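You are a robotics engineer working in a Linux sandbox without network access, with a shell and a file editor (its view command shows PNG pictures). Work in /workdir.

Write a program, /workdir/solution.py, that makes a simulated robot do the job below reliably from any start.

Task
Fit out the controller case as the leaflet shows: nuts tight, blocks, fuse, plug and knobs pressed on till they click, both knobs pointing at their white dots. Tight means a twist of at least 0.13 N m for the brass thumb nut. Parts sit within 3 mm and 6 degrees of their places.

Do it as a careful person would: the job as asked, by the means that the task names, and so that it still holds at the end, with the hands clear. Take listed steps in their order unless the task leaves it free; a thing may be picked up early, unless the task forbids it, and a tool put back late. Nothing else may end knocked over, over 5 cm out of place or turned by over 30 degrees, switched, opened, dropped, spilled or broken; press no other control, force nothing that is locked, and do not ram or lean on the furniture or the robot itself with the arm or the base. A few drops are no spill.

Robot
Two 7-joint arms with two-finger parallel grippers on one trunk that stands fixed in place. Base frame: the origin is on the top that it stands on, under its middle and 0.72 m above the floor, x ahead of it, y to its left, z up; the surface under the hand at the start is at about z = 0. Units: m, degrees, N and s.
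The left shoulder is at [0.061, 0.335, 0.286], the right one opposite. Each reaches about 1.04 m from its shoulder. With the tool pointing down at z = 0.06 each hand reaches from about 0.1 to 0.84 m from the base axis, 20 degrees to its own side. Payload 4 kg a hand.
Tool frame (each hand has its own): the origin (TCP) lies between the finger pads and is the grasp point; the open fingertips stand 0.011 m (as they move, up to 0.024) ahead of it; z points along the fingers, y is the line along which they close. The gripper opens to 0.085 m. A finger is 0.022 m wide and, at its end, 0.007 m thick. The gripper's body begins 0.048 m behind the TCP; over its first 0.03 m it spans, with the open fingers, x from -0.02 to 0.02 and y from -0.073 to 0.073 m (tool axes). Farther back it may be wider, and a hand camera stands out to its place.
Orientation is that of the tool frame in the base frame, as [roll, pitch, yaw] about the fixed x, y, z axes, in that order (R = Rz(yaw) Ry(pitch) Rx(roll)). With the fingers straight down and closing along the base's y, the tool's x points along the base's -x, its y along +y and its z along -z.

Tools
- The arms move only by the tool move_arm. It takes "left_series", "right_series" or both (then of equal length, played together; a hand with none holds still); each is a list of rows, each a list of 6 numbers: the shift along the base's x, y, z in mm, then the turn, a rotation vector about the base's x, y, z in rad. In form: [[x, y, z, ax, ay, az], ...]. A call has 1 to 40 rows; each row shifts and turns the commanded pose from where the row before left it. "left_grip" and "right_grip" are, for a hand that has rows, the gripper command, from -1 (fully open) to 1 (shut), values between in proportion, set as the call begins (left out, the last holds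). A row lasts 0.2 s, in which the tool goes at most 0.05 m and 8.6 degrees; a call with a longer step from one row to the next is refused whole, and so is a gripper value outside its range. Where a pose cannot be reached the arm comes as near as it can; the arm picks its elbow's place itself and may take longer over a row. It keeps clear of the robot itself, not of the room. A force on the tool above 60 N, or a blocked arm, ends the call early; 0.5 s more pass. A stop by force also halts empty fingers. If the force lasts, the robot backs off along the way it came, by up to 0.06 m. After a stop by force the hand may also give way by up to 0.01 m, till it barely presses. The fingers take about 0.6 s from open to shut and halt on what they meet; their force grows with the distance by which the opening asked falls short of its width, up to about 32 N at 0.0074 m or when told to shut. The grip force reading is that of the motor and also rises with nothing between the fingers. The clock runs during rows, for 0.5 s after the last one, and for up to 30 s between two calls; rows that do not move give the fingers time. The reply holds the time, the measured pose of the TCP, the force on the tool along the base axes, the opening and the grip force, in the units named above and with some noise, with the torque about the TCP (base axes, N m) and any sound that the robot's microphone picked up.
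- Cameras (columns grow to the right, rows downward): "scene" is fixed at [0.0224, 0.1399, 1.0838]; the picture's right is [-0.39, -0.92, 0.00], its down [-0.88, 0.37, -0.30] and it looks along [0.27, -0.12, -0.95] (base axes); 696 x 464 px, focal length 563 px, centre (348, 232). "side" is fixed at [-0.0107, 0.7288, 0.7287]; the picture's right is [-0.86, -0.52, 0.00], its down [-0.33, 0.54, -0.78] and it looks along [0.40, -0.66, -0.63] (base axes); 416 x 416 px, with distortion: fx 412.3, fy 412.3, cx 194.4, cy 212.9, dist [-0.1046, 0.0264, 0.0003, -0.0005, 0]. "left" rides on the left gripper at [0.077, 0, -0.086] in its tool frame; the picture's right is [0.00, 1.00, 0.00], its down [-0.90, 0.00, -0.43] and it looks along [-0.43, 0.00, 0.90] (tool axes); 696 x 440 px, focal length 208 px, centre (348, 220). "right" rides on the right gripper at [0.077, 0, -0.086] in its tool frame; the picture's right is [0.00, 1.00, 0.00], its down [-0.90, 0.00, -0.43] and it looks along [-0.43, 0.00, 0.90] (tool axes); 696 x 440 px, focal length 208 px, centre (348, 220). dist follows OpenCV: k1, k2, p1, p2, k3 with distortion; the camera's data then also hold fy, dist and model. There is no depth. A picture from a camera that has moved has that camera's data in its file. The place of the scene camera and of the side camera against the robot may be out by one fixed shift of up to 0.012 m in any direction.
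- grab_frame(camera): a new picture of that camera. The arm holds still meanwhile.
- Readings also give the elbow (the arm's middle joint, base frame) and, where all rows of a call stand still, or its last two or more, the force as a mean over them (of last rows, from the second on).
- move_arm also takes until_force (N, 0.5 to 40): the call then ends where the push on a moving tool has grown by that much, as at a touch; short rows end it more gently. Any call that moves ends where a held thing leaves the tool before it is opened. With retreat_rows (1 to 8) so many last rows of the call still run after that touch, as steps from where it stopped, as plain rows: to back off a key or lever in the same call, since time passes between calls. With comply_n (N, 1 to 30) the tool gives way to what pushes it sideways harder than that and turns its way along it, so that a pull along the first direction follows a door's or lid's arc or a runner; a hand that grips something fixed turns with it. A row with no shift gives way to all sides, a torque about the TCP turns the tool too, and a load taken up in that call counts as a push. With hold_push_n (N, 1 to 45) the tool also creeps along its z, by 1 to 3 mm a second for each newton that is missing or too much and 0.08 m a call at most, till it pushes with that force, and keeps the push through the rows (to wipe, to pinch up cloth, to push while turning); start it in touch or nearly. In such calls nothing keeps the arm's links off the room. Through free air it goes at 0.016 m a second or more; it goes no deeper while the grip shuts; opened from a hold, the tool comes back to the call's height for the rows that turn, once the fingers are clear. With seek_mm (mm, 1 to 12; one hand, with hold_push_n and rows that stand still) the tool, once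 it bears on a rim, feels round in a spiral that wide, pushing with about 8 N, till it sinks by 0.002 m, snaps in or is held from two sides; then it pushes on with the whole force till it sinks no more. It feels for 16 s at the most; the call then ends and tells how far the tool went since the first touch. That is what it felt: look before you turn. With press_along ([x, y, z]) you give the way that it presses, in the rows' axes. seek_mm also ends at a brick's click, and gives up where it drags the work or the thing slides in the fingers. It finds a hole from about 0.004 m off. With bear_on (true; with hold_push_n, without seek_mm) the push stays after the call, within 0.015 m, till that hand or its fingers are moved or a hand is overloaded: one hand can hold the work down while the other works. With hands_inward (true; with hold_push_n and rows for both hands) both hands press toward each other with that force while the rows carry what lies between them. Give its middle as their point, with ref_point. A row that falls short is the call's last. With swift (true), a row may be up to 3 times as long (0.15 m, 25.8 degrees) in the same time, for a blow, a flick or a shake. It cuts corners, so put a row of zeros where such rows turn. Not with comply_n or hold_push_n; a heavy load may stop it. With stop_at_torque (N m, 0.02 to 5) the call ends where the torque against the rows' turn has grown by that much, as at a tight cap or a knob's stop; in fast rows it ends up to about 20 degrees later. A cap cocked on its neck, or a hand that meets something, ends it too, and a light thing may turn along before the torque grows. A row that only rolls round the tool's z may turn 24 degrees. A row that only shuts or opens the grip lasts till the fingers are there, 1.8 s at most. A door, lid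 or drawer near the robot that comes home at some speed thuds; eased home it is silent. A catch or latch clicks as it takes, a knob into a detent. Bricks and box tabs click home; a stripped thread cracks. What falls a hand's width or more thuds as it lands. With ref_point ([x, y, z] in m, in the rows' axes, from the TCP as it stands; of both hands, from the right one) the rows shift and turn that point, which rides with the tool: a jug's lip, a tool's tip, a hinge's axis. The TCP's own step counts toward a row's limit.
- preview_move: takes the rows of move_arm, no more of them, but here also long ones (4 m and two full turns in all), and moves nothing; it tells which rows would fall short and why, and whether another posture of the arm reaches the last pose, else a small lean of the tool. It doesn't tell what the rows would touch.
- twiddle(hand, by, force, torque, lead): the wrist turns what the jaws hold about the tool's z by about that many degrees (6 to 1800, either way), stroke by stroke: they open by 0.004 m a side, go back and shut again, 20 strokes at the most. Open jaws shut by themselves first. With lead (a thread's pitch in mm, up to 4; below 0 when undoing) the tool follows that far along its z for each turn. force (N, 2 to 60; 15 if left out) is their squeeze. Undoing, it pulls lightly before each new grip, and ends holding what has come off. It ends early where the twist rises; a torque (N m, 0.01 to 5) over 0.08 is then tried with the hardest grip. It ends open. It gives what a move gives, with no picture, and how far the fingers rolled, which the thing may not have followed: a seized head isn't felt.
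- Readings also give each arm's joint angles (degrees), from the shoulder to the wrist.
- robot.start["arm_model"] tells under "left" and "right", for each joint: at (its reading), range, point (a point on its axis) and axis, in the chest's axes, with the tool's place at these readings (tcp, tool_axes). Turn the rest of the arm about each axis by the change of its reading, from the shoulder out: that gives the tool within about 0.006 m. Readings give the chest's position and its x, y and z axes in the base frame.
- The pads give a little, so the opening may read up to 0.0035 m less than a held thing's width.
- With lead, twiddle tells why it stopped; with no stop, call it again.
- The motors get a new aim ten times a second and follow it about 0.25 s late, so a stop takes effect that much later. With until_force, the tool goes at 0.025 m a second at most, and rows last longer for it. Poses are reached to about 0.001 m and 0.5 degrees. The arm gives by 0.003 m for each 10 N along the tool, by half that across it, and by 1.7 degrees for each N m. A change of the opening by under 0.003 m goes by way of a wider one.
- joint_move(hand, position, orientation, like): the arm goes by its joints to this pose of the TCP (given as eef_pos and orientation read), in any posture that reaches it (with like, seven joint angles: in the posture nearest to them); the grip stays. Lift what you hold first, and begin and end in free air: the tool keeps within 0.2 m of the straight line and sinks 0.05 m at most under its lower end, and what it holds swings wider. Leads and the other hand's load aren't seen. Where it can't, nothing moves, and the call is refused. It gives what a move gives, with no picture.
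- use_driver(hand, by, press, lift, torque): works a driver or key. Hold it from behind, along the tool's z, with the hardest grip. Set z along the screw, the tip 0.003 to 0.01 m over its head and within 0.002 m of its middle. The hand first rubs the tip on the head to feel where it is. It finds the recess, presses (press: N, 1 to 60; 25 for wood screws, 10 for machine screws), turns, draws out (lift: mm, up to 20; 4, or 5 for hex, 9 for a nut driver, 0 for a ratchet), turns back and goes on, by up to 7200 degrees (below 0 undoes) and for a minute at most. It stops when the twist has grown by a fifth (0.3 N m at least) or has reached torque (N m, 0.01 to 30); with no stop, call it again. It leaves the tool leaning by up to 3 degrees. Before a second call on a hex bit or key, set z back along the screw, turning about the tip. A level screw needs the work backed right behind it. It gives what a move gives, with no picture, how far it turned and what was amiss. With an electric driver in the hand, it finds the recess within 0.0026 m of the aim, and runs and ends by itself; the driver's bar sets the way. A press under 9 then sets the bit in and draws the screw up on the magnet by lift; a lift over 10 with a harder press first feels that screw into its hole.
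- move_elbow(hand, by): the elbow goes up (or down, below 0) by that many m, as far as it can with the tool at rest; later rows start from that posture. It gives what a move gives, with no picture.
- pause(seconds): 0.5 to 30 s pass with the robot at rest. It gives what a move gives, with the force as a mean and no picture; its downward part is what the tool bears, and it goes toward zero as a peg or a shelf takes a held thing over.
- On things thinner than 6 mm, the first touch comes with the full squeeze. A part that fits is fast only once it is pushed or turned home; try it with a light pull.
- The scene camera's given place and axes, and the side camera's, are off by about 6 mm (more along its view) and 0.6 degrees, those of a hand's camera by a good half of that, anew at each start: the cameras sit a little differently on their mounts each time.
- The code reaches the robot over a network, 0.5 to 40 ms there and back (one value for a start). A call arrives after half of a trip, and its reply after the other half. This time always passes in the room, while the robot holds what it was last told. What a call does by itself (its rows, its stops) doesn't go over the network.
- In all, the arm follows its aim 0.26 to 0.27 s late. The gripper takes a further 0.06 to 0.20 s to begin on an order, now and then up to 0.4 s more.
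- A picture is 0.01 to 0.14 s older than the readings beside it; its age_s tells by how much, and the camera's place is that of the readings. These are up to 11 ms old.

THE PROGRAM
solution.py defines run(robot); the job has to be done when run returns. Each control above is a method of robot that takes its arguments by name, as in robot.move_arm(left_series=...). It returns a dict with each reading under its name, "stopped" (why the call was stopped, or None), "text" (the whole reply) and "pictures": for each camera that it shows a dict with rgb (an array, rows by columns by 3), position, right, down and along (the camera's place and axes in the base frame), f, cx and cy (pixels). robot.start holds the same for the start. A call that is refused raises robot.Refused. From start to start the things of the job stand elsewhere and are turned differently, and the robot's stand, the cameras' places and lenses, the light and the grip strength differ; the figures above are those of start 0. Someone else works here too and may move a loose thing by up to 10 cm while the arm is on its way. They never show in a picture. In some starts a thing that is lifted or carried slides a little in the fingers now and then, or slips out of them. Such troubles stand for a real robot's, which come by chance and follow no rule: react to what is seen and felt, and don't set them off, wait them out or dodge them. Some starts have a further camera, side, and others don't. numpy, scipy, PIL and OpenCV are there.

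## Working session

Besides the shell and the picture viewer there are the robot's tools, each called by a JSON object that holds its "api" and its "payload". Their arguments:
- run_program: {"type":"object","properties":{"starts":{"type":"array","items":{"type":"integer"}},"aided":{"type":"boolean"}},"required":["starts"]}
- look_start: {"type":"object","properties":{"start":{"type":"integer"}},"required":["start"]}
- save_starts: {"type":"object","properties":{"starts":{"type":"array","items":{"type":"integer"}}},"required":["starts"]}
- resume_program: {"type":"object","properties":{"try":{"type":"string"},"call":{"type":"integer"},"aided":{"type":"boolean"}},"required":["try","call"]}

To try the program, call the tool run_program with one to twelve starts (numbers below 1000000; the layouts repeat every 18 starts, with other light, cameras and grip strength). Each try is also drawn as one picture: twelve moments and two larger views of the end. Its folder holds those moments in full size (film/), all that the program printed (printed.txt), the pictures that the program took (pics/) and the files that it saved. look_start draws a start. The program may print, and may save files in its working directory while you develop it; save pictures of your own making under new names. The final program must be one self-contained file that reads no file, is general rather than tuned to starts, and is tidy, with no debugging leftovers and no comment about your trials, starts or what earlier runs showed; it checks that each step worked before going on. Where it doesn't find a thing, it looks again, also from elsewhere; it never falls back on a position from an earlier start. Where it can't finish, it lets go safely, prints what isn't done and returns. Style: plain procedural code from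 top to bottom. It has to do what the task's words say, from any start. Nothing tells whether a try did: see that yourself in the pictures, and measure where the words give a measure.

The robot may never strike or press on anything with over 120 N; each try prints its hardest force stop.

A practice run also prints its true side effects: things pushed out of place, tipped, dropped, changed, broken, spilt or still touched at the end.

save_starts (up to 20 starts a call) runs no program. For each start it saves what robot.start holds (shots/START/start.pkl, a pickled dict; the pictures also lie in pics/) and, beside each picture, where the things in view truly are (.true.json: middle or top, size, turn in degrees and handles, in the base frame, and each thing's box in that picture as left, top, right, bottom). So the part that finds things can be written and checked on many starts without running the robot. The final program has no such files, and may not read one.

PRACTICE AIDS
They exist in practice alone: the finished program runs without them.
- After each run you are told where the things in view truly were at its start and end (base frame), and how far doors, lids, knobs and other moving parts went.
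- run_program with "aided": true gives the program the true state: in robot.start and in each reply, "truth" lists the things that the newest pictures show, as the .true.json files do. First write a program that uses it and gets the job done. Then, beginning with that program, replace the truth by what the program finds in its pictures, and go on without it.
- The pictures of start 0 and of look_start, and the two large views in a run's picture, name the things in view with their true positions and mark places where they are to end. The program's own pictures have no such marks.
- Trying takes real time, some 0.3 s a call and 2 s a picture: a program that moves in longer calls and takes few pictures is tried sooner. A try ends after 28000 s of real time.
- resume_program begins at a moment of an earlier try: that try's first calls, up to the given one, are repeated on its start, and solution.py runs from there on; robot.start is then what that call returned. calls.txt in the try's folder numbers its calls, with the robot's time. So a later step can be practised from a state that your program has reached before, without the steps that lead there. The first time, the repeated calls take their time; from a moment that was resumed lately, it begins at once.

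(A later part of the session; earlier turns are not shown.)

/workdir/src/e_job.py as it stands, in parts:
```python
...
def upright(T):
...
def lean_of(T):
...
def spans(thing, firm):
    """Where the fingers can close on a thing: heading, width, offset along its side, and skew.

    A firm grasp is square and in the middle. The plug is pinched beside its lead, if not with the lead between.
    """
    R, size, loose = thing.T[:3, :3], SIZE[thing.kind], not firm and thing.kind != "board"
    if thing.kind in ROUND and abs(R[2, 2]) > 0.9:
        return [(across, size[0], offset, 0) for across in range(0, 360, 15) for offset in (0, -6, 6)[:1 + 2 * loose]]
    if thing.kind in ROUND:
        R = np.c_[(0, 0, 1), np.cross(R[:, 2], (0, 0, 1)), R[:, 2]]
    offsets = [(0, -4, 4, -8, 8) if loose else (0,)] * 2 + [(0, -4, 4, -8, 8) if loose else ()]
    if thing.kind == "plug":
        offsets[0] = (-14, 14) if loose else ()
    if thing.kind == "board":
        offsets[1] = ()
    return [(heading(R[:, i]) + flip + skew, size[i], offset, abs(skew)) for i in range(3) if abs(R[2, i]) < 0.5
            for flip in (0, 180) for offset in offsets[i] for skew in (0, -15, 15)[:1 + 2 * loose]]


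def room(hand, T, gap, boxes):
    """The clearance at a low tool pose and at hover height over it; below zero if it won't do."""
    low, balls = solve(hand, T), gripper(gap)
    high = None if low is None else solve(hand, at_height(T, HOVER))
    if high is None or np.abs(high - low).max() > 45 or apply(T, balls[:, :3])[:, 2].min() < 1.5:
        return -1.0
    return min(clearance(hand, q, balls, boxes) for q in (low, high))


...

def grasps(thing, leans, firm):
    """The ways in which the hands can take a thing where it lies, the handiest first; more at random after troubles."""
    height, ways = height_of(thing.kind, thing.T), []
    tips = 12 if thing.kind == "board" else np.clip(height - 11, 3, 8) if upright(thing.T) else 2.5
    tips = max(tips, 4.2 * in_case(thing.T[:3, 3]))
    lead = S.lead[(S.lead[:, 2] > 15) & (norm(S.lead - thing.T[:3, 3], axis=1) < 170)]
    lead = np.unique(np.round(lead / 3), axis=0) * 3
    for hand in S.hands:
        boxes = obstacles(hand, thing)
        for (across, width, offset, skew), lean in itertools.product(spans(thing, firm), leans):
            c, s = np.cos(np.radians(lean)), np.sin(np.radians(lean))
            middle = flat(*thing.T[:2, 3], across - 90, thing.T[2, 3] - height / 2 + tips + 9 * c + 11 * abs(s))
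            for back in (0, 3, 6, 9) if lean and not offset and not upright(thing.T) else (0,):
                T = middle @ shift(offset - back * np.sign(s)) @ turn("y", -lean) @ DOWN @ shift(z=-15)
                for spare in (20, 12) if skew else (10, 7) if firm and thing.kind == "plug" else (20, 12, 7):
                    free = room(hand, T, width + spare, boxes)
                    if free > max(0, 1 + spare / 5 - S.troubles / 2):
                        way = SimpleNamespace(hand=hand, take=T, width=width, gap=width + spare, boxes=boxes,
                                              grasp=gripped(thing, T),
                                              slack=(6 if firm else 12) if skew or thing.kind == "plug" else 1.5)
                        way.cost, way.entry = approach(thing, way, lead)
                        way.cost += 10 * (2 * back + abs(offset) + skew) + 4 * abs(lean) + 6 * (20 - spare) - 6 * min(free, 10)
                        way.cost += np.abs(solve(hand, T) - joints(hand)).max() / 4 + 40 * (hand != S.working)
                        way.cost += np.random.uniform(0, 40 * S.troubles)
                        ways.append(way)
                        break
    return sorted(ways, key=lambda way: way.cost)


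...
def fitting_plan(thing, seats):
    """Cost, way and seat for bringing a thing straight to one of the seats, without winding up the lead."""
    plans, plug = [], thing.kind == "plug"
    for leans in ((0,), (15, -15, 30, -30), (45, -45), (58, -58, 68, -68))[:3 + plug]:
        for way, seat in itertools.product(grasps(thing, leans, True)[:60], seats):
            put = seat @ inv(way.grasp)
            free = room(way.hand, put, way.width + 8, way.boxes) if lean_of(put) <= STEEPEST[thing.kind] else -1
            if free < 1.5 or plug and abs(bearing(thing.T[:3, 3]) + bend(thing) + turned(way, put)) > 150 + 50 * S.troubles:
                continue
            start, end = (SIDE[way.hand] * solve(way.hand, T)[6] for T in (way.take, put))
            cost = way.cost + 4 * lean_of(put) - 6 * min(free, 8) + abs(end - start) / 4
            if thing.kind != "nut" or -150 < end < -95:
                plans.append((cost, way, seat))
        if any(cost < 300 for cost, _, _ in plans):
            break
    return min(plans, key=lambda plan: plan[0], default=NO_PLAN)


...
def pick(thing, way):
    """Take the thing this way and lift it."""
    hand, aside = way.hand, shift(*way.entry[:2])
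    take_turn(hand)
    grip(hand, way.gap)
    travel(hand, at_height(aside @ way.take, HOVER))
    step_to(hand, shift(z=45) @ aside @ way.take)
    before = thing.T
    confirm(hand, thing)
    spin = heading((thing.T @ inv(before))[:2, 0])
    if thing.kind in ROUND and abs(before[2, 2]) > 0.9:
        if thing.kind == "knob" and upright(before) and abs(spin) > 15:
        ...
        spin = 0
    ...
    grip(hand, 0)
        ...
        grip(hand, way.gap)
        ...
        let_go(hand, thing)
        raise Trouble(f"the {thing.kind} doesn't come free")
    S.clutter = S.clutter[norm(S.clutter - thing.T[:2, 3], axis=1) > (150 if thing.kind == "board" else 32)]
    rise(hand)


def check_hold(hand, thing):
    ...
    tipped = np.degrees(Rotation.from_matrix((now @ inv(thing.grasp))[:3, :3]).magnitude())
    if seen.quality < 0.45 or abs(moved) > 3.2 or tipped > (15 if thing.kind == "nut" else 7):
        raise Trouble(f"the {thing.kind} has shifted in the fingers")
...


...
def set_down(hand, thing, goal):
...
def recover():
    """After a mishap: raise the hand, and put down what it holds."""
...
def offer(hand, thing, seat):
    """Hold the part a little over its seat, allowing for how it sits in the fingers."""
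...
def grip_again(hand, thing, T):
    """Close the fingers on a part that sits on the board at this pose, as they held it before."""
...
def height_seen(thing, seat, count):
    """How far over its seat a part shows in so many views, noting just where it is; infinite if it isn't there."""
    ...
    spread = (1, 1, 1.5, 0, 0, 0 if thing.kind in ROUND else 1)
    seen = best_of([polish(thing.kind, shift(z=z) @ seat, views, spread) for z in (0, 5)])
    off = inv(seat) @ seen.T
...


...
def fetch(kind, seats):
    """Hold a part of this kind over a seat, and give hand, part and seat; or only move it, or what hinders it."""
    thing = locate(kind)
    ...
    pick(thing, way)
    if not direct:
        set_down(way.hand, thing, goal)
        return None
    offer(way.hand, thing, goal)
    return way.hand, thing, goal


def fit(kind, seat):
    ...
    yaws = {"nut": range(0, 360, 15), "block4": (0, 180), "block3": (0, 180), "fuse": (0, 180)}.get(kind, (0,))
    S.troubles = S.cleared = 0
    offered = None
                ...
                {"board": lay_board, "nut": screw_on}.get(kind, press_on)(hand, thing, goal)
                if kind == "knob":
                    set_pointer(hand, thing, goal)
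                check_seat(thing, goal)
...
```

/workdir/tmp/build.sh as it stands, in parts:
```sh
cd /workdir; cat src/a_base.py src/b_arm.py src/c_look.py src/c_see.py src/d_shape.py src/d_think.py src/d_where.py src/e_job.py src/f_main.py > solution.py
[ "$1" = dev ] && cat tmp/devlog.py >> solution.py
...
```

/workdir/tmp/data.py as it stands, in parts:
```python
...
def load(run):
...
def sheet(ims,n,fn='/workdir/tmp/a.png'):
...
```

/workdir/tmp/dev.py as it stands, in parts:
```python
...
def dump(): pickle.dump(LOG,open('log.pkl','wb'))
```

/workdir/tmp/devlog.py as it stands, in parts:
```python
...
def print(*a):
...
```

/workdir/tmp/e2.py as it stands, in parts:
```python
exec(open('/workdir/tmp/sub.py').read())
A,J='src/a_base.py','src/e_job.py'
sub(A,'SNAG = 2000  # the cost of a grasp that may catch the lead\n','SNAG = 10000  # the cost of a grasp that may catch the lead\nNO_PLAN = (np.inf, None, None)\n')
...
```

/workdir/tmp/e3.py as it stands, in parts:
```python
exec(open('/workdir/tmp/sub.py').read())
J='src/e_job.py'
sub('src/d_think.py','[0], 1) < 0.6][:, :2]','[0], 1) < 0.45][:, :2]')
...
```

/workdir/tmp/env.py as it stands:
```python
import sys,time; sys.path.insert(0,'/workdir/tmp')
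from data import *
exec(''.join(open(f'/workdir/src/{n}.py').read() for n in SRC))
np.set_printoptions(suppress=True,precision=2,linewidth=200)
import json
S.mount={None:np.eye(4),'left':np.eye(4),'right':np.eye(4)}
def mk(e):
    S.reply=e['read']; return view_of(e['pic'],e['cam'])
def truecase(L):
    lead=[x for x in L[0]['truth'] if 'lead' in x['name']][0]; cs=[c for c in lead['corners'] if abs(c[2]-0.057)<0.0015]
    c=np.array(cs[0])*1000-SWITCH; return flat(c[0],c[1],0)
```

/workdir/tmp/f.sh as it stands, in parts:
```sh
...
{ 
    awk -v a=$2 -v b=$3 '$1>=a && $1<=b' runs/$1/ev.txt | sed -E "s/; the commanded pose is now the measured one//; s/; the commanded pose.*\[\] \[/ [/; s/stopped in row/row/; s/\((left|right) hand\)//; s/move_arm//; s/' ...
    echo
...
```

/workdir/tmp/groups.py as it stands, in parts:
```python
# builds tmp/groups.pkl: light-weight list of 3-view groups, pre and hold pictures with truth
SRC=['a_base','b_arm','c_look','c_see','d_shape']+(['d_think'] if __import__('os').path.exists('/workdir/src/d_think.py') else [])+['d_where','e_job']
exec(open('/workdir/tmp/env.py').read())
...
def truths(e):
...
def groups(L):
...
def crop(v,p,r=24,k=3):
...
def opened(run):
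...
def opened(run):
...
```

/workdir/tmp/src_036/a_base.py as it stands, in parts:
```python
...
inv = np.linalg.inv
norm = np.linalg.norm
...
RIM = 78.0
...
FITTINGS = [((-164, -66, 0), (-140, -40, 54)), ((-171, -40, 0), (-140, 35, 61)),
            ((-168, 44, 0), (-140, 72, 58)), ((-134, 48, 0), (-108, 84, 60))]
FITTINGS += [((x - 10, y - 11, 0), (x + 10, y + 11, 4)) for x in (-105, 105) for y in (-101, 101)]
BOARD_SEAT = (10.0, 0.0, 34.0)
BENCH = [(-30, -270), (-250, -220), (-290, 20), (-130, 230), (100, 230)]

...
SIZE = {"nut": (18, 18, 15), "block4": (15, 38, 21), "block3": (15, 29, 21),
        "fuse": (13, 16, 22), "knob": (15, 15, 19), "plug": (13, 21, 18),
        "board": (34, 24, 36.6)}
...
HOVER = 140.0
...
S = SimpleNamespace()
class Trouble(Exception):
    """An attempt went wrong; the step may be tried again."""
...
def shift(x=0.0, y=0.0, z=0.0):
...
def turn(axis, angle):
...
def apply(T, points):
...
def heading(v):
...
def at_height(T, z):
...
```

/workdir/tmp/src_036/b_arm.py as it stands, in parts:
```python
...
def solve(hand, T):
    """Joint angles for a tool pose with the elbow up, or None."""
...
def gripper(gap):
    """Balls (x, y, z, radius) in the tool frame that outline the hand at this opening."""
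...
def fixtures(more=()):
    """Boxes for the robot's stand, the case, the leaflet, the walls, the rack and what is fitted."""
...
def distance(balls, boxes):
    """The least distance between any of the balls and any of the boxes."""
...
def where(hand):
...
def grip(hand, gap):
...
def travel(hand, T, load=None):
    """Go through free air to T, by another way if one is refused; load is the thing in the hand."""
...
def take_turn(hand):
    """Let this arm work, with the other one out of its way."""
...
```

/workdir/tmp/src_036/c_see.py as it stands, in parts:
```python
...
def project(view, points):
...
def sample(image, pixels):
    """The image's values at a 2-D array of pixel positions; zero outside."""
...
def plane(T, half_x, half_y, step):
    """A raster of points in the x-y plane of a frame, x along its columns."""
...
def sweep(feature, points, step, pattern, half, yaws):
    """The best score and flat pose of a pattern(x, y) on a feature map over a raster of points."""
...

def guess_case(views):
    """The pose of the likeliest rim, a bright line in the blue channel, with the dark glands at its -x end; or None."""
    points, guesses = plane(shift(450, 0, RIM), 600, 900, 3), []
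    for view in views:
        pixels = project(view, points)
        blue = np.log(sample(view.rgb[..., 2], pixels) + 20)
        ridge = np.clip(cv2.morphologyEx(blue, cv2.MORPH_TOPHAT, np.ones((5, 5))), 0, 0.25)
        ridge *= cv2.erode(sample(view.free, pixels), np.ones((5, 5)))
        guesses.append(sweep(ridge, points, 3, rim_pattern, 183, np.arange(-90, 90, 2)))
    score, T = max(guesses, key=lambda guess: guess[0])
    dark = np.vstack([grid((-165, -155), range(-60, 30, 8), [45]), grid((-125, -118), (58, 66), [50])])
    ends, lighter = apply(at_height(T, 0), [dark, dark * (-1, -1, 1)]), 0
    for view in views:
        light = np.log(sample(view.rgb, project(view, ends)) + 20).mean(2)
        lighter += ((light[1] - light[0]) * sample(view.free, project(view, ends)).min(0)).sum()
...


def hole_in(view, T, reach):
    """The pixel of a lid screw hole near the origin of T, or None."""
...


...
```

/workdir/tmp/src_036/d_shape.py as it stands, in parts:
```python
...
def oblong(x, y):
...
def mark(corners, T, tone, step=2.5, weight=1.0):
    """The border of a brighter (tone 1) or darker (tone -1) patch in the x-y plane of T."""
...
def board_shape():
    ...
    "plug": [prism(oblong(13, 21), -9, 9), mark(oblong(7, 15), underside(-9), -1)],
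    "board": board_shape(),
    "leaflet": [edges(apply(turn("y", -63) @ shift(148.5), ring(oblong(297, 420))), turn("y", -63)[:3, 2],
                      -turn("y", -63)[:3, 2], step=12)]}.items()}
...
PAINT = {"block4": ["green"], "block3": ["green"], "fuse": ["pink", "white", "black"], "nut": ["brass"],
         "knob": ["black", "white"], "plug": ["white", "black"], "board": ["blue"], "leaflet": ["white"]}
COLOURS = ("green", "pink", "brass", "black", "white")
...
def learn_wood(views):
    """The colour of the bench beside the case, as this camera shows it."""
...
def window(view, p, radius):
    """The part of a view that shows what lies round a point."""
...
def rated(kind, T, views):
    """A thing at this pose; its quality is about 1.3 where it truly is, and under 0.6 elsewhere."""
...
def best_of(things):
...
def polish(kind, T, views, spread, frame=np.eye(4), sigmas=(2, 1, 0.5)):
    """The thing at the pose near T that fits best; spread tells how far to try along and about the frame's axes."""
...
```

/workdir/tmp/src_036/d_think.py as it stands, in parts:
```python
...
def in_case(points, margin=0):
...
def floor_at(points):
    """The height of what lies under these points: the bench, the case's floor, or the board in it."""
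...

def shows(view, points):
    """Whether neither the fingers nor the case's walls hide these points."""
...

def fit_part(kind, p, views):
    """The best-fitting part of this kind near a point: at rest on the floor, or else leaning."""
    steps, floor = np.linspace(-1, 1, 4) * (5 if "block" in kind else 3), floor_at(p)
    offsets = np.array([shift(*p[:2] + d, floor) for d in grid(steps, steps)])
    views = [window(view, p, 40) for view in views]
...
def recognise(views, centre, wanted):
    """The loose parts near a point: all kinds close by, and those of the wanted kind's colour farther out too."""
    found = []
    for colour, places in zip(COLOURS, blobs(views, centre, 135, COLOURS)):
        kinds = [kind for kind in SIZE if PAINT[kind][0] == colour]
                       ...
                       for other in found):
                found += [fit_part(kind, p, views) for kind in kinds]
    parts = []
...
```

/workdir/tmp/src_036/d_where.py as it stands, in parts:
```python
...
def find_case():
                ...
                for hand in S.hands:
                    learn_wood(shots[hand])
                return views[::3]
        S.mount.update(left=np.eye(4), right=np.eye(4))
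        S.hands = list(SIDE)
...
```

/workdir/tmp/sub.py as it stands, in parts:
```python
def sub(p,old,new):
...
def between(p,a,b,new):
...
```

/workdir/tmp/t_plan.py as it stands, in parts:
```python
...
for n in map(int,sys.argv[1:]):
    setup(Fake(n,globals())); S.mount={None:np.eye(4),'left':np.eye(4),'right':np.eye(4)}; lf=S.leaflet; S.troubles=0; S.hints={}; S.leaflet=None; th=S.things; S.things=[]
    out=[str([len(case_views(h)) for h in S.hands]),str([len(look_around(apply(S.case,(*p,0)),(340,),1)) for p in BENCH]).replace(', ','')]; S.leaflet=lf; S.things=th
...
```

```bash
cd /workdir; awk '/== fit plug/{p=1} p' runs/036_start49/ev.txt | sed -E 's/; the commanded pose[^[]*//; s/stopped in row/row/; s/the force on the tool changed by as much as was asked/touch/' | cut -c1-190 | head -50; echo; grep -B6 -A3 "no free way" runs/036_start51/ev.txt | cut -c1-190
```

```text
1053 == fit plug
1062 inspect plug [496.0, 178.0, 9.0] #106+3 -> plug[496, 179, 9] y-81 t0 q1.38 (err [0.5, 0.6, 0.0] 1 tilt 0) | others: []
1062 pick plug left lean 0 cost 445 w21 g31 across -171 [-0.0, 0.0, 22.0] e [0.0, -0.0, 40.0]
1072 confirm #109 left lean 0 plug[495, 179, 9] y-81 t0 q1.51 (err [0.5, 1.1, 0.0] 1 tilt 0) moved [-0.1, 0.5, 0.0] 
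1077     shut 21.4 [495.3, 179.0, 30.8]
1090 check_hold #110 left lean 0 plug[470, 58, 72] y-0 t1 q1.10 (err [-0.2, 0.4, 0.0] -1 tilt 37) moved [-1.1, 0.0, -3.4] pitch -0.6 believed err [0.8, 0.3, 0.9] -1 tilt 37)
1093     move_arm {'until_force': 12} -> row 6 (left hand): the force on the tool changed  [] [471.7, 58.3, 69.6] F [-1.2, 0.2, 1.7] gap 21.4
1098     move_arm {'hold_push_n': 16, 'seek_mm': 3} -> row 2 (left hand): it sank and bears again, or is [] [466.9, 58.8, 62.7] F [-0.5, -0.8, 1.6] gap 21.4
1098 PRINT plug: the plug didn't click home
1104     move_arm {'until_force': 3} -> row 7 (left hand): the force on the tool changed  [] [494.9, 169.1, 29.5] F [-0.3, 0.1, -0.5] gap 21.4
1116 inspect plug [495.0, 169.0, 12.0] #111+3 -> plug[497, 168, 9] y-32 t0 q1.34 (err [-0.3, -0.1, 0.0] 0 tilt 0) | others: []
1116 pick plug left lean 0 cost 513 w21 g31 across -122 [0.0, 0.0, 22.0] e [0.0, -0.0, 40.0]
1126 confirm #114 left lean 0 plug[496, 168, 9] y-33 t0 q1.44 (err [-1.0, 0.2, 0.0] -1 tilt 0) moved [-0.7, 0.3, 0.0] 
1131     shut 23.8 [495.6, 168.1, 30.2]
1142 check_hold #115 left lean 0 plug[471, 58, 67] y0 t3 q1.11 (err [-3.3, 0.2, -6.2] 9 tilt 48) moved [0.0, -0.0, 1.4] pitch 3.3 believed err [-3.3, 0.2, -4.3] 9 tilt 48)
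1161     move_arm {'hold_push_n': 16, 'seek_mm': 3} -> row 2 (left hand): it sank and bears again, or is [] [476.8, 55.2, 59.2] F [-0.7, 1.1, 1.9] gap 21.0
1161 PRINT plug: the plug didn't click home
1168     move_arm {'until_force': 3} -> row 8 (left hand): the force on the tool changed  [] [494.7, 169.6, 27.3] F [0.3, 0.1, 1.0] gap 21.0
1180 inspect plug [495.0, 170.0, 6.0] #116+3 -> plug[503, 166, 9] y-38 t0 q1.43 (err [-0.5, -0.3, 0.0] 1 tilt 0) | others: []
1180 pick plug left lean 0 cost 507 w21 g31 across -128 [-0.0, 0.0, 22.0] e [-28.0, 21.0, 4.0]
1189 confirm #119 left lean 0 plug[503, 166, 9] y-39 t0 q1.48 (err [-0.5, -0.0, 0.0] 0 tilt 0) moved [0.0, 0.3, 0.0] 
1196     shut 0.1 [502.5, 165.1, 32.3]
1198 PRINT plug: the fingers didn't close on the plug alone
1208 inspect plug [503.0, 166.0, 9.0] #120+3 -> plug[512, 130, 9] y-56 t0 q1.19 (err [-0.2, 0.7, 0.0] 1 tilt 0) | others: []
1208 pick plug right lean 30 cost 701 w21 g31 across 34 [5.6, 0.0, 24.8] e [-11.0, 17.0, 35.0]
1226 confirm #123 right lean 30 plug[512, 129, 9] y-54 t0 q1.22 (err [-0.1, 0.4, 0.0] 3 tilt 0) moved [0.1, -0.2, 0.0] 
1232     shut 21.7 [507.9, 135.6, 33.1]
1243 check_hold #124 right lean 30 plug[472, 59, 69] y0 t0 q1.59 (err [0.7, -0.3, 0.1] 1 tilt 2) moved [-0.9, 0.0, 0.1] pitch 0.2 believed err [-0.2, -0.3, -0.3] 1 tilt 2)
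1246     move_arm {'until_force': 12} -> row 8 (right hand): the force on the tool changed ['heard: snap'] [464.0, 58.8, 65.9] F [0.2, 1.2, -3.4] gap 21.7
1257 height_seen #126 0.23 plug[471, 59, 42] y-0 t0 q1.58 (err [0.4, -0.4, -0.5] 1 tilt 1) off [0.3, -0.0, -0.2]
1257 PRINT The case is fitted out.

1074     move_arm {'until_force': 3} -> stopped in row 7 (right hand): the force on the tool changed [] [397.2, -11.9, 30.7] F [0.7, -0.5, 0.3] gap 21.2
1086 inspect knob [371.0, -110.0, 10.0] #104+3 -> knob[372, -110, 10] y-84 t0 q1.43 (err [0.6, 0.3, -0.5] 3 tilt 0) | others: []
1086 pick knob right lean 0 cost -54 w15 g35 across 0 [0.0, 0.0, 22.5] e [0.0, 0.0, 0.0]
1096 pointing knob[371, -110, 10] y-86 t0 q0.84 (err [0.2, -0.4, -0.5] 1 tilt 0)
1096 confirm #107 right lean 0 knob[371, -110, 10] y-86 t0 q1.45 (err [0.2, 0.3, -0.5] 1 tilt 0) moved [-0.4, -0.0, 0.0] final err [0.2, -0.4, -0.5] 1 tilt 0)
1100     shut 15.2 [370.8, -110.6, 32.8]
1103 PRINT knob: no free way for the right arm
1108     move_arm {'until_force': 3} -> stopped in row 8 (right hand): the force on the tool changed [] [443.9, -60.6, 32.5] F [0.7, -0.8, -0.2] gap 15.2
1120 inspect knob [444.0, -60.0, 9.0] #108+3 -> knob[444, -59, 10] y-79 t0 q1.43 (err [0.2, 0.6, -0.5] 7 tilt 0) | others: []
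1120 pick knob right lean 0 cost -47 w15 g35 across 0 [0.0, 0.0, 22.5] e [0.0, 0.0, 0.0]
1127 pointing knob[444, -60, 10] y-86 t0 q0.82 (err [-0.2, 0.0, -0.5] 0 tilt 0)
1127 confirm #111 right lean 0 knob[444, -59, 10] y-81 t0 q1.45 (err [-0.2, 0.6, -0.5] 5 tilt 0) moved [-0.4, 0.0, 0.0] final err [-0.2, 0.0, -0.5] 0 tilt 0)
1132     shut 15.3 [443.3, -59.7, 31.3]
1135 PRINT knob: no free way for the right arm
1139     move_arm {'until_force': 3} -> stopped in row 8 (right hand): the force on the tool changed [] [445.0, -59.7, 31.1] F [-0.9, -0.4, -0.2] gap 15.3
1152 inspect knob [445.0, -60.0, 9.0] #112+3 -> knob[445, -59, 10] y-89 t0 q1.49 (err [-0.3, -0.4, -0.5] -3 tilt 0) | others: []
1152 pick knob right lean 0 cost -44 w15 g35 across -90 [0.0, 0.0, 22.5] e [0.0, 0.0, 0.0]
```

```bash
cd /workdir; export OMP_NUM_THREADS=1 OPENBLAS_NUM_THREADS=1; cat > tmp/x6.py <<'E'
exec(open('/workdir/tmp/groups.py').read())
L=opened('036_start49')
ims=[]
for i in (106,107,108,109,110,111,112,113,114,115):
    e=L[i]; v=mk(e); t=[t for t in truths(e) if t.kind=='plug'][0]
    ims.append(crop(v,t.p,45,3))
sheet(ims,5)
E
python tmp/x6.py
```

```text
cal 036_start49 [394.91  10.16] 0.09
```

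View /workdir/tmp/a.png

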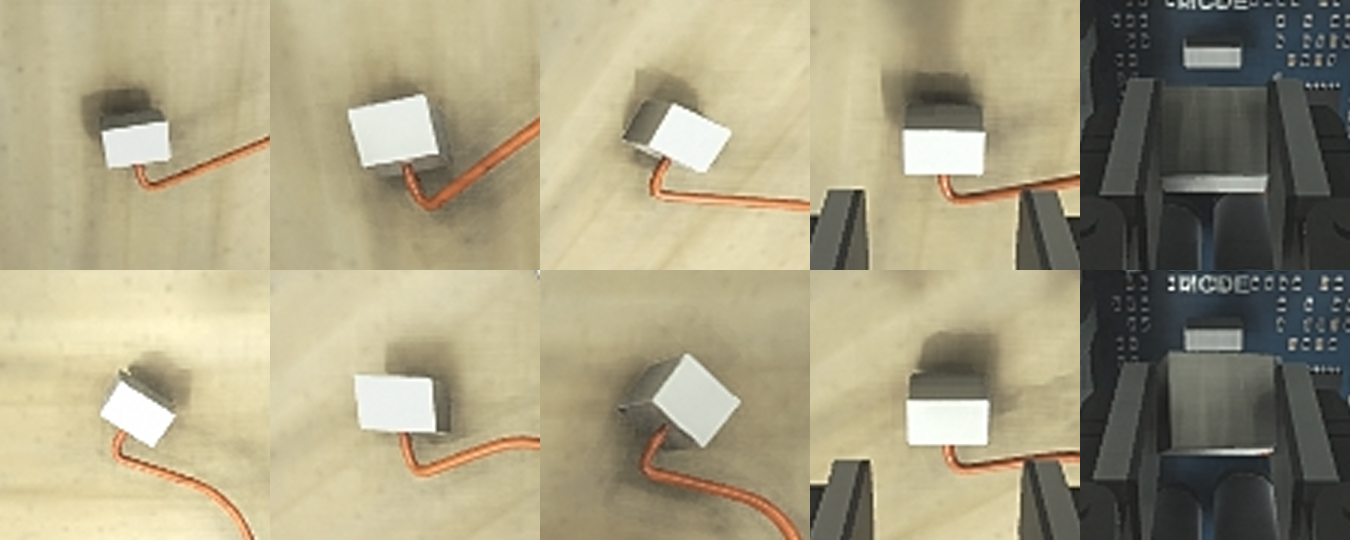

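```bash
cd /workdir; export OMP_NUM_THREADS=1 OPENBLAS_NUM_THREADS=1; cat > tmp/t_hold.py <<'E'
exec(open('/workdir/tmp/groups.py').read())
import os
fn='tmp/holds.pkl'
if not os.path.exists(fn) or len(sys.argv)>1:
    H=[]
    for r in sorted(os.listdir('runs')):
        if r[:3]<'033' or not os.path.exists(f'runs/{r}/log.pkl'): continue
        L=pickle.load(open(f'/workdir/runs/{r}/log.pkl','rb'))
        if 'mount' not in L[0]: continue
        with open(f'/workdir/runs/{r}/pics.pkl','rb') as fh:
            for i,e in enumerate(L[1:],1):
                png=pickle.load(fh)
                if e['tag']=='check_hold' and e['truth']: e['png']=png; H.append((r,i,e,L[0]['mount'],L[0]['wood']))
    pickle.dump(H,open(fn,'wb'))
H=pickle.load(open(fn,'rb')); print(len(H))
R=[]
for r,i,e,S.mount,S.wood in H:
    e['pic']['rgb']=cv2.imdecode(e['png'],1); v=mk(e); del e['pic']['rgb']
    kind,grasp,gap=e['held']; tool=where(e['cam']); T=tool@grasp
    if kind=='board': continue
    v=window(v,T[:3,3],40)
    c=[t for t in truths(e) if t.kind==kind]
    if not c: continue
    t=min(c,key=lambda t:norm(t.p-T[:3,3]))
    fits=[polish(kind,tool@shift(*grasp[:3,3])@turn('y',a)@shift(*-grasp[:3,3])@grasp,[v],(1.5,0,1.5,0,2.5 if a==0 else 7,0),tool) for a in (0,-20,20,-40,40)]
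    b=best_of(fits[1:]); pit=lambda f: Rotation.from_matrix((inv(tool)@f.T@inv(grasp))[:3,:3]).as_rotvec(degrees=True)[1]
    R.append((r,i,kind,t.tilt,t.p-T[:3,3],fits[0].merit,fits[0].quality,pit(fits[0]),b.merit,b.quality,pit(b),lean_of(tool)))
pickle.dump(R,open('tmp/holdres.pkl','wb'))
for x in R:
    if x[3]>5 or abs(x[7])>6 or (x[8]>x[5]*1.03 and abs(x[10])>10): print(x[0],x[1],x[2],'tilt',round(x[3]),x[4].round(1),'| %.0f q%.2f p%.0f | %.0f q%.2f p%.0f lean %.0f'%x[5:])
for k in SIZE:
    q=np.array([x[6] for x in R if x[2]==k and x[3]<=5])
    if len(q): print(k,len(q),np.percentile(q,[0,10,50]))
E
time python tmp/t_hold.py
```

```text
230
033_start20 30 nut tilt 0 [ 0.2 -0.1  0.6] | 54 q1.10 p-6 | 61 q1.35 p-30 lean 0
033_start21 30 nut tilt 0 [-0.9  1.  -0.3] | 50 q1.10 p-6 | 57 q1.34 p-37 lean 0
033_start21 37 nut tilt 1 [-0.2 -0.1  0.1] | 55 q1.16 p-6 | 58 q1.34 p-33 lean 0
033_start21 44 nut tilt 1 [-0.6  0.2  0.3] | 59 q1.20 p-6 | 63 q1.38 p-30 lean 0
033_start22 123 plug tilt 6 [-0.7  0.6  0.9] | 12 q0.62 p4 | 14 q0.66 p2 lean 0
033_start23 37 nut tilt 0 [-0.7  0.2  0.4] | 49 q1.06 p-7 | 56 q1.26 p-31 lean 0
033_start23 48 nut tilt 1 [-0.1  0.1 -0.2] | 53 q1.09 p-7 | 53 q1.09 p-8 lean 0
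033_start24 37 nut tilt 0 [-0.1 -0.1  0.2] | 51 q1.07 p-5 | 53 q1.26 p-35 lean 0
033_start24 44 nut tilt 0 [0.1 0.1 0.2] | 50 q1.11 p-7 | 56 q1.30 p-30 lean 0
033_start29 29 nut tilt 0 [-0.9 -0.3 -0.5] | 45 q1.00 p-8 | 56 q1.26 p-30 lean 0
033_start29 36 nut tilt 0 [ 0.1 -0.2  0.1] | 46 q1.04 p-9 | 53 q1.29 p-37 lean 0
033_start29 47 nut tilt 0 [ 0.1 -0.  -0.4] | 47 q1.04 p-7 | 53 q1.28 p-37 lean 0
033_start29 101 plug tilt 0 [ 0.3 -0.4  0. ] | 10 q0.59 p-3 | 12 q0.63 p50 lean 0
033_start30 30 nut tilt 0 [ 0.2  1.  -0.2] | 61 q1.22 p-7 | 61 q1.39 p-38 lean 0
033_start30 37 nut tilt 0 [ 0.   0.8 -0.2] | 54 q1.12 p-6 | 58 q1.38 p-38 lean 0
033_start30 44 nut tilt 0 [-0.3 -0.2 -0.5] | 51 q1.10 p-9 | 60 q1.38 p-32 lean 0
034_start19 24 nut tilt 0 [ 0.4 -0.2  0.4] | 54 q1.13 p-6 | 55 q1.13 p-8 lean 0
034_start19 31 nut tilt 1 [-0.4  0.9 -0.2] | 50 q1.05 p-7 | 52 q1.22 p-39 lean 0
034_start25 30 nut tilt 0 [-0.4  0.6  0.4] | 57 q1.16 p-6 | 60 q1.35 p-35 lean 0
034_start25 47 nut tilt 0 [-1.1  1.   0.5] | 47 q1.03 p-6 | 52 q1.24 p-37 lean 0
034_start25 58 nut tilt 0 [-1.2  0.2  1.8] | 48 q1.06 p-6 | 56 q1.31 p-35 lean 0
034_start28 34 nut tilt 1 [ 0.  -0.1  0.5] | 48 q1.06 p-5 | 56 q1.31 p-31 lean 0
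034_start28 45 nut tilt 0 [-0.3  0.6  0.2] | 40 q0.99 p-6 | 52 q1.25 p-31 lean 0
034_start28 52 nut tilt 0 [0.1 0.1 0.3] | 46 q1.05 p-6 | 55 q1.31 p-31 lean 0
034_start31 37 nut tilt 0 [ 0.2 -0.5  0.7] | 57 q1.14 p-4 | 60 q1.30 p-29 lean 0
034_start31 44 nut tilt 0 [0.  0.2 0.3] | 61 q1.18 p-5 | 67 q1.42 p-32 lean 0
034_start31 51 nut tilt 1 [-0.2 -0.  -0.3] | 53 q1.12 p-5 | 62 q1.40 p-31 lean 0
034_start33 30 nut tilt 1 [-0.2  0.2  0.5] | 23 q0.78 p-7 | 29 q0.95 p-36 lean 0
034_start33 37 nut tilt 0 [ 0.5 -0.1  0. ] | 47 q1.06 p-7 | 47 q1.07 p-7 lean 0
034_start33 44 nut tilt 0 [-0.9 -0.2  0.6] | 51 q1.11 p-8 | 55 q1.30 p-29 lean 0
034_start34 30 nut tilt 0 [ 0.1 -0.1  0.5] | 56 q1.14 p-5 | 59 q1.31 p-34 lean 0
034_start34 41 nut tilt 0 [-0.3 -0.1  0.4] | 50 q1.08 p-7 | 55 q1.28 p-35 lean 0
034_start34 48 nut tilt 0 [0.2 0.3 0.5] | 54 q1.11 p-5 | 58 q1.34 p-33 lean 0
034_start35 28 nut tilt 0 [-0.3  0.5  0.3] | 39 q0.97 p-7 | 49 q1.21 p-29 lean 0
034_start35 42 nut tilt 0 [-0.3  0.1 -0.6] | 41 q0.96 p-7 | 44 q1.09 p-28 lean 0
034_start35 49 nut tilt 0 [ 0.1 -0.   0.2] | 49 q1.06 p-8 | 57 q1.29 p-30 lean 0
034_start45 28 nut tilt 1 [-0.1  0.4 -0.5] | 58 q1.17 p-7 | 66 q1.40 p-31 lean 0
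035_start31 37 plug tilt 15 [0.9 1.4 0. ] | 16 q0.73 p-2 | 15 q0.72 p-2 lean 0
036_start36 30 nut tilt 0 [ 0.  -0.2  0.3] | 58 q1.18 p-7 | 65 q1.45 p-37 lean 0
036_start36 45 nut tilt 0 [-0.6  0.4 -0.2] | 53 q1.09 p-6 | 60 q1.35 p-36 lean 0
036_start36 52 nut tilt 0 [-0.3 -0.6 -0.5] | 58 q1.16 p-7 | 62 q1.36 p-34 lean 0
036_start37 24 nut tilt 0 [-0.  -0.2  0.5] | 42 q0.97 p-6 | 42 q0.99 p-7 lean 0
036_start37 31 nut tilt 1 [0.3 0.9 0.5] | 44 q0.99 p-8 | 44 q0.99 p-8 lean 0
036_start37 38 nut tilt 0 [0.4 0.4 0.1] | 52 q1.10 p-9 | 52 q1.11 p-8 lean 0
036_start37 69 block4 tilt 1 [ 0.4  0.2 -0.3] | 66 q1.10 p-8 | 66 q1.09 p-14 lean 15
036_start39 30 nut tilt 0 [-0.1 -0.6  0.5] | 43 q0.98 p-6 | 48 q1.16 p-31 lean 0
036_start39 37 nut tilt 1 [-0.2  0.6  0.4] | 43 q1.00 p-8 | 53 q1.23 p-30 lean 0
036_start39 44 nut tilt 1 [-0.2 -0.2  0.2] | 50 q1.10 p-7 | 51 q1.21 p-30 lean 0
036_start39 79 fuse tilt 1 [-0.9  0.3 -0.2] | 35 q0.96 p-0 | 37 q1.01 p14 lean 30
036_start43 37 nut tilt 0 [ 0.2  0.1 -0.5] | 56 q1.17 p-7 | 62 q1.40 p-33 lean 0
036_start43 48 nut tilt 0 [-0.5  0.1 -0.2] | 51 q1.09 p-4 | 57 q1.36 p-37 lean 0
036_start46 34 nut tilt 0 [0.3 0.2 0.7] | 49 q1.08 p-7 | 56 q1.33 p-35 lean 0
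036_start46 48 nut tilt 1 [-0.4 -0.1  0.6] | 51 q1.07 p-7 | 52 q1.26 p-38 lean 0
036_start49 37 nut tilt 1 [-0.4  0.   0.3] | 59 q1.17 p-6 | 64 q1.44 p-36 lean 0
036_start49 51 nut tilt 0 [ 0.   0.1 -0.1] | 49 q1.09 p-8 | 65 q1.44 p-31 lean 0
036_start49 110 plug tilt 37 [-0.8 -0.3  3.4] | 41 q1.11 p0 | 65 q1.54 p37 lean 0
036_start49 115 plug tilt 48 [ 3.3 -0.2  4.3] | 41 q1.12 p4 | 41 q1.13 p5 lean 0
036_start51 37 nut tilt 0 [ 0.3  0.8 -0.3] | 52 q1.07 p-4 | 57 q1.26 p-32 lean 0
nut 66 [0.78 1.   1.09]
block4 44 [1.07 1.15 1.32]
block3 21 [0.95 1.04 1.17]
fuse 20 [0.92 0.95 1.09]
knob 36 [1.06 1.11 1.22]
plug 17 [0.59 0.62 1.23]
real	0m42.337s
user	0m40.556s
sys	0m1.501s
```

```bash
cd /workdir; export OMP_NUM_THREADS=1 OPENBLAS_NUM_THREADS=1
cat > tmp/e4.py <<'E'
exec(open('/workdir/tmp/sub.py').read())
sub('src/a_base.py','''FITTINGS += [((x - 10, y - 11, 0), (x + 10, y + 11, 4)) for x in (-105, 105) for y in (-101, 101)]
''','''FITTINGS += [((x - 10, y - 11, 0), (x + 10, y + 11, 4)) for x in (-105, 105) for y in (-101, 101)]
FITTINGS += [((x - 5, y - 3, 0), (x + 5, y + 3, 55)) for x in (-101, 121) for y in (-27, 27)]
''')
between('src/c_see.py','def guess_case','def hole_in','''def guess_case(views):
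    """The pose, up to half a turn, of the likeliest rim, a bright line in the blue channel; or None."""
    points, guesses = plane(shift(450, 0, RIM), 600, 900, 3), []
    for view in views:
        pixels = project(view, points)
        blue = np.log(sample(view.rgb[..., 2], pixels) + 20)
        ridge = np.clip(cv2.morphologyEx(blue, cv2.MORPH_TOPHAT, np.ones((5, 5))), 0, 0.25)
        ridge *= cv2.erode(sample(view.free, pixels), np.ones((5, 5)))
        guesses.append(sweep(ridge, points, 3, rim_pattern, 183, np.arange(-90, 90, 2)))
    score, T = max(guesses, key=lambda guess: guess[0])
    return at_height(T, 0) if score > 0.05 else None


''')
sub('src/d_shape.py','''    "board": board_shape(),
''','''    "board": board_shape(), "stud bar": [mark(oblong(30, 139), shift(-30, 0, 31), 0, 5)],
''')
sub('src/d_shape.py','''"board": ["blue"], "leaflet": ["white"]}''','''"board": ["blue"], "leaflet": ["white"],
         "stud bar": ["white"]}''')
sub('src/d_where.py','''                    learn_wood(shots[hand])
''','''                    learn_wood(shots[hand])
                S.case = best_of(rated("stud bar", case @ turn("z", flip), views[::3]) for flip in (0, 180)).T
''')
sub('src/e_job.py','''    low, balls = solve(hand, T), gripper(gap)
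    high = None if low is None else solve(hand, at_height(T, HOVER))
    if high is None or np.abs(high - low).max() > 45 or apply(T, balls[:, :3])[:, 2].min() < 1.5:
        return -1.0
''','''    low, balls = solve(hand, T), gripper(gap)
    high, points = None if low is None else solve(hand, at_height(T, HOVER)), apply(T, balls[:, :3])
    across_wall = len(set(in_case(points[points[:, 2] < RIM + 3]))) > 1
    if high is None or np.abs(high - low).max() > 45 or points[:, 2].min() < 1.5 or across_wall:
        return -1.0
''')
sub('src/e_job.py','''    A firm grasp is square and in the middle. The plug is pinched beside its lead, if not with the lead between.
''','''    A firm grasp is square and covers the side. The plug is pinched beside its lead, or a little away from it.
''')
sub('src/e_job.py','''        offsets[0] = (-14, 14) if loose else ()
''','''        offsets[0] = (-14, 14) if loose else ()
        offsets[1] = (4,) if firm and upright(thing.T) else offsets[1]
''')
sub('src/e_job.py','''    return [(heading(R[:, i]) + flip + skew, size[i], offset, abs(skew)) for i in range(3) if abs(R[2, i]) < 0.5
            for flip in (0, 180) for offset in offsets[i] for skew in (0, -15, 15)[:1 + 2 * loose]]
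''','''    return [(heading(side * R[:, i]) + skew, size[i], side * offset, abs(skew)) for i in range(3) if abs(R[2, i]) < 0.5
            for side in (1, -1) for offset in offsets[i] for skew in (0, -15, 15)[:1 + 2 * loose]]
''')
sub('src/e_job.py','''                        way.cost += np.random.uniform(0, 40 * S.troubles)
''','''                        way.cost += np.random.uniform(0, 40 * S.troubles) + 2000 * sum(alike(T, F) for F in S.failed)
''')
sub('src/e_job.py','''def grasps(thing, leans, firm):
    """The ways in which the hands can take a thing where it lies, the handiest first; more at random after troubles."""
''','''def alike(T, other):
    return norm((T - other)[:3, 3]) < 10 and abs(T[:3, 1] @ other[:3, 1]) > 0.93 and T[:3, 2] @ other[:3, 2] > 0.98


def grasps(thing, leans, firm):
    """The ways in which the hands can take a thing where it lies: the handiest first, and those that failed last."""
''')
sub('src/e_job.py','''            if thing.kind != "nut" or -150 < end < -95:
''','''            if -150 < end < (-95 if thing.kind == "nut" else 150):
''')
sub('src/e_job.py','''    take_turn(hand)
    grip(hand, way.gap)
    travel(hand, at_height(aside @ way.take, HOVER))
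''','''    S.failed.append(way.take)
    take_turn(hand)
    grip(hand, way.gap)
    travel(hand, at_height(aside @ way.take, HOVER))
''')
sub('src/e_job.py','''        raise Trouble(f"the {thing.kind} doesn't come free")
''','''        raise Trouble(f"the {thing.kind} doesn't come free")
    S.failed.pop()
''')
sub('src/e_job.py','''(15 if thing.kind == "nut" else 7)''','''(15 if thing.kind == "nut" else 10)''')
sub('src/e_job.py','''for z in (0, 5)])''','''for z in (0, 5, 10)])''')
sub('src/e_job.py','''    """Hold a part of this kind over a seat, and give hand, part and seat; or only move it, or what hinders it."""''','''    """Take a part of this kind for a seat, and give hand, part and seat; or only move it, or what hinders it."""''')
sub('src/e_job.py','''    if not direct:
        set_down(way.hand, thing, goal)
        return None
    offer(way.hand, thing, goal)
    return way.hand, thing, goal
''','''    return (way.hand, thing, goal) if direct else set_down(way.hand, thing, goal)
''')
between('src/e_job.py','''    S.troubles = S.cleared = 0''','''                if kind == "knob":
                    set_pointer''','''    S.troubles, S.cleared, S.failed, taken = 0, 0, [], None
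    for _ in range(20):
        try:
            left_there = taken and kind != "board" and S.held is None
            recover()
            if left_there and height_seen(thing, goal, 3) < 14:
                grip_again(hand, thing, shift(*(thing.T - goal)[:3, 3]) @ goal)
                S.held = thing
            else:
                taken = None
                taken = fetch(kind, [seat @ turn("z", yaw) for yaw in yaws])
                if taken:
                    hand, thing, goal = taken
                    offer(hand, thing, goal)
            if taken:
                {"board": lay_board, "nut": screw_on}.get(kind, press_on)(hand, thing, goal)
''')
sub('src/d_think.py','''def shows(view''','''def top_at(p):
    """The height of the highest fixed thing at a place in the case."""
    boxes = fixtures()
    return next((z - 3 for z in range(int(RIM), 24, -1) if distance(np.r_[p[:2], z, 3][None], boxes) <= 0), floor_at(p))


def shows(view''')
sub('src/d_think.py','''def fit_part(kind, p, views):
    """The best-fitting part of this kind near a point: at rest on the floor, or else leaning."""
    steps, floor = np.linspace(-1, 1, 4) * (5 if "block" in kind else 3), floor_at(p)
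''','''def fit_part(kind, p, floor, views):
    """The best-fitting part of this kind near a point: at rest at the floor's height, or else leaning."""
    steps = np.linspace(-1, 1, 4) * (5 if "block" in kind else 3)
''')
sub('src/d_think.py','''    found = []
    for colour, places''','''    found = [fit_part(wanted, centre, top_at(centre), views)] if in_case(centre) else []
    for colour, places''')
sub('src/d_think.py','''fit_part(kind, p, views) for kind in kinds''','''fit_part(kind, p, floor_at(p), views) for kind in kinds''')
E
python tmp/e4.py; sed -i 's/S.troubles=0; S.hints={}/S.troubles=0; S.failed=[]; S.hints={}/' tmp/groups.py; cat tmp/t_plan.py; source tmp/f.sh; awk '/== fit fuse/{p=1} p' runs/036_start37/ev.txt | cut -c1-200 | head -16
```

```text
import sys,pickle,time; sys.path.insert(0,'/workdir/tmp')
exec(''.join(open(f'/workdir/src/{n}.py').read() for n in 'a_base b_arm c_look c_see d_shape d_think d_where e_job'.split()))
from truth import things
from fake import Fake
KIND={'circuit board':'board','brass thumb nut':'nut','four-way terminal block':'block4','three-way terminal block':'block3','pointer knob':'knob','cube fuse':'fuse','switch plug':'plug'}
src=open('/workdir/tmp/aided.py').read()
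exec(src[src.index('def tlist'):src.index('TAG=')]); exec(src[src.index('def bare'):src.index('    LOG.append(dict(tag=\'start\'')])
S.clutter=grid(np.arange(-100,150,20),np.arange(-900,900,20))
def take_picture(h): return SimpleNamespace(hand=h,given=where(h)@shift(*LENS))
for n in map(int,sys.argv[1:]):
    setup(Fake(n,globals())); S.mount={None:np.eye(4),'left':np.eye(4),'right':np.eye(4)}; lf=S.leaflet; S.troubles=0; S.hints={}; S.leaflet=None; th=S.things; S.things=[]
    out=[str([len(case_views(h)) for h in S.hands]),str([len(look_around(apply(S.case,(*p,0)),(340,),1)) for p in BENCH]).replace(', ','')]; S.leaflet=lf; S.things=th
    S.board=S.case@shift(*BOARD_SEAT); t0=time.time()
    pl=[t for t in S.things if t.kind=='plug'][0]; cl=S.clutter; S.clutter=np.vstack([cl]+[t.T[:2,3] for t in S.things]); st=staging_plan(pl,[]); S.clutter=cl; out.append('PARK '+(f"{st[1].hand[0]}{lean_of(st[1].take):.0f} b{bearing(st[2][:3,3]):.0f} r{norm(st[2][:3,3]-apply(S.case,SWITCH)):.0f} aside{min(norm((swung_lead(pl,st[2][:3,3])-t.T[:3,3])[:,:2],axis=1).min() for t in S.things if t is not pl):.0f} {st[2][2,2]:.0f} |" if st[1] else 'NONE'))
    for kind,place in [('board',SINK)]+STEPS:
        seat=S.board@shift(*place); seats=[seat@turn('z',y) for y in {"nut": range(0, 360, 15), "block4": (0, 180), "block3": (0, 180), "fuse": (0, 180)}.get(kind, (0,))]
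        thing=min([t for t in S.things if t.kind==kind],key=lambda t:norm(t.T[:3,3]-S.case[:3,3]))
        nv=len(look_around(thing.T[:3,3],(215,280),3))
        p=fitting_plan(thing,seats)
        if p[1] is None:
            st=staging_plan(thing,seats)
            if st[1]: out.append(f"[{st[1].hand[0]}{lean_of(st[1].take):.0f} {st[2][0,3]:.0f},{st[2][1,3]:.0f},{st[2][2,2]:.1f}]"); thing.T=st[2]; p=fitting_plan(thing,seats)
        thing.T=seat; n2=len(look_around(seat[:3,3],(230,),2))
        out.append(f"{kind[:2]}{'' if nv==3 else '!%d'%nv}{'' if n2==2 else '?%d'%n2}:"+('NONE' if p[1] is None else f"{p[1].hand[0]}{lean_of(p[1].take):.0f}/{lean_of(p[2]@inv(p[1].grasp)):.0f}"+(f"g{p[1].gap-p[1].width}" if p[1].gap-p[1].width<20 else '')))
        S.things = [other for other in S.things if other is not thing]; S.fitted.append(thing)
    print(n,' '.join(out),round(time.time()-t0),flush=True)
903 == fit fuse
915 inspect fuse [936.0, -613.0, 9.0] #77+2 -> fuse[941, -615, 11] y145 t0 q1.34 (err [-0.1, -0.1, 0.0] 0 tilt 0) | others: []
915 plan inf
915 staging fuse (161, 'right', 45, [880.0, -520.0, 11.0], 1.0, -170)
915 pick fuse right lean 45 cost 161 w16 g36 across -125 [-7.9, 0.0, 22.9] e [0.0, 0.0, 0.0]
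928 confirm #79 right lean 45 fuse[941, -615, 11] y144 t0 q1.73 (err [-0.3, -0.2, 0.0] -1 tilt 0) moved [-0.1, -0.1, 0.0] 
933     shut 16.1 [932.2, -609.3, 32.8]
945     move_arm {'until_force': 3} -> stopped in row 8 (right hand): the force on the tool changed [] [870.5, -522.2, 32.9] F [-0.6, -0.3, 1.0] gap 16.1
963 inspect fuse [881.0, -520.0, 11.0] #80+3 -> fuse[880, -519, 11] y11 t0 q1.39 (err [-0.2, -0.3, 0.0] 0 tilt 0) | others: []
963 pick fuse right lean 30 cost 82 w16 g36 across -79 [-5.1, 0.0, 23.9] e [0.0, 0.0, 0.0]
973 confirm #83 right lean 30 fuse[879, -519, 11] y12 t0 q1.62 (err [-0.6, -0.3, 0.0] 1 tilt 0) moved [-0.4, -0.1, 0.0] 
978     shut 15.9 [872.3, -520.3, 34.4]
980     slip at [872.0, -520.0, 54.0] ('move_arm', 'slide', '<genexpr>', 'pick')
980 PRINT fuse: the fuse slipped out of the fingers
993 inspect fuse [879.0, -519.0, 10.0] #84+3 -> fuse[880, -519, 11] y12 t0 q1.39 (err [0.4, 0.5, 0.0] -0 tilt 0) | others: []
993 pick fuse right lean 30 cost 104 w16 g36 across -78 [-5.1, 0.0, 23.9] e [0.0, 0.0, 0.0]
```

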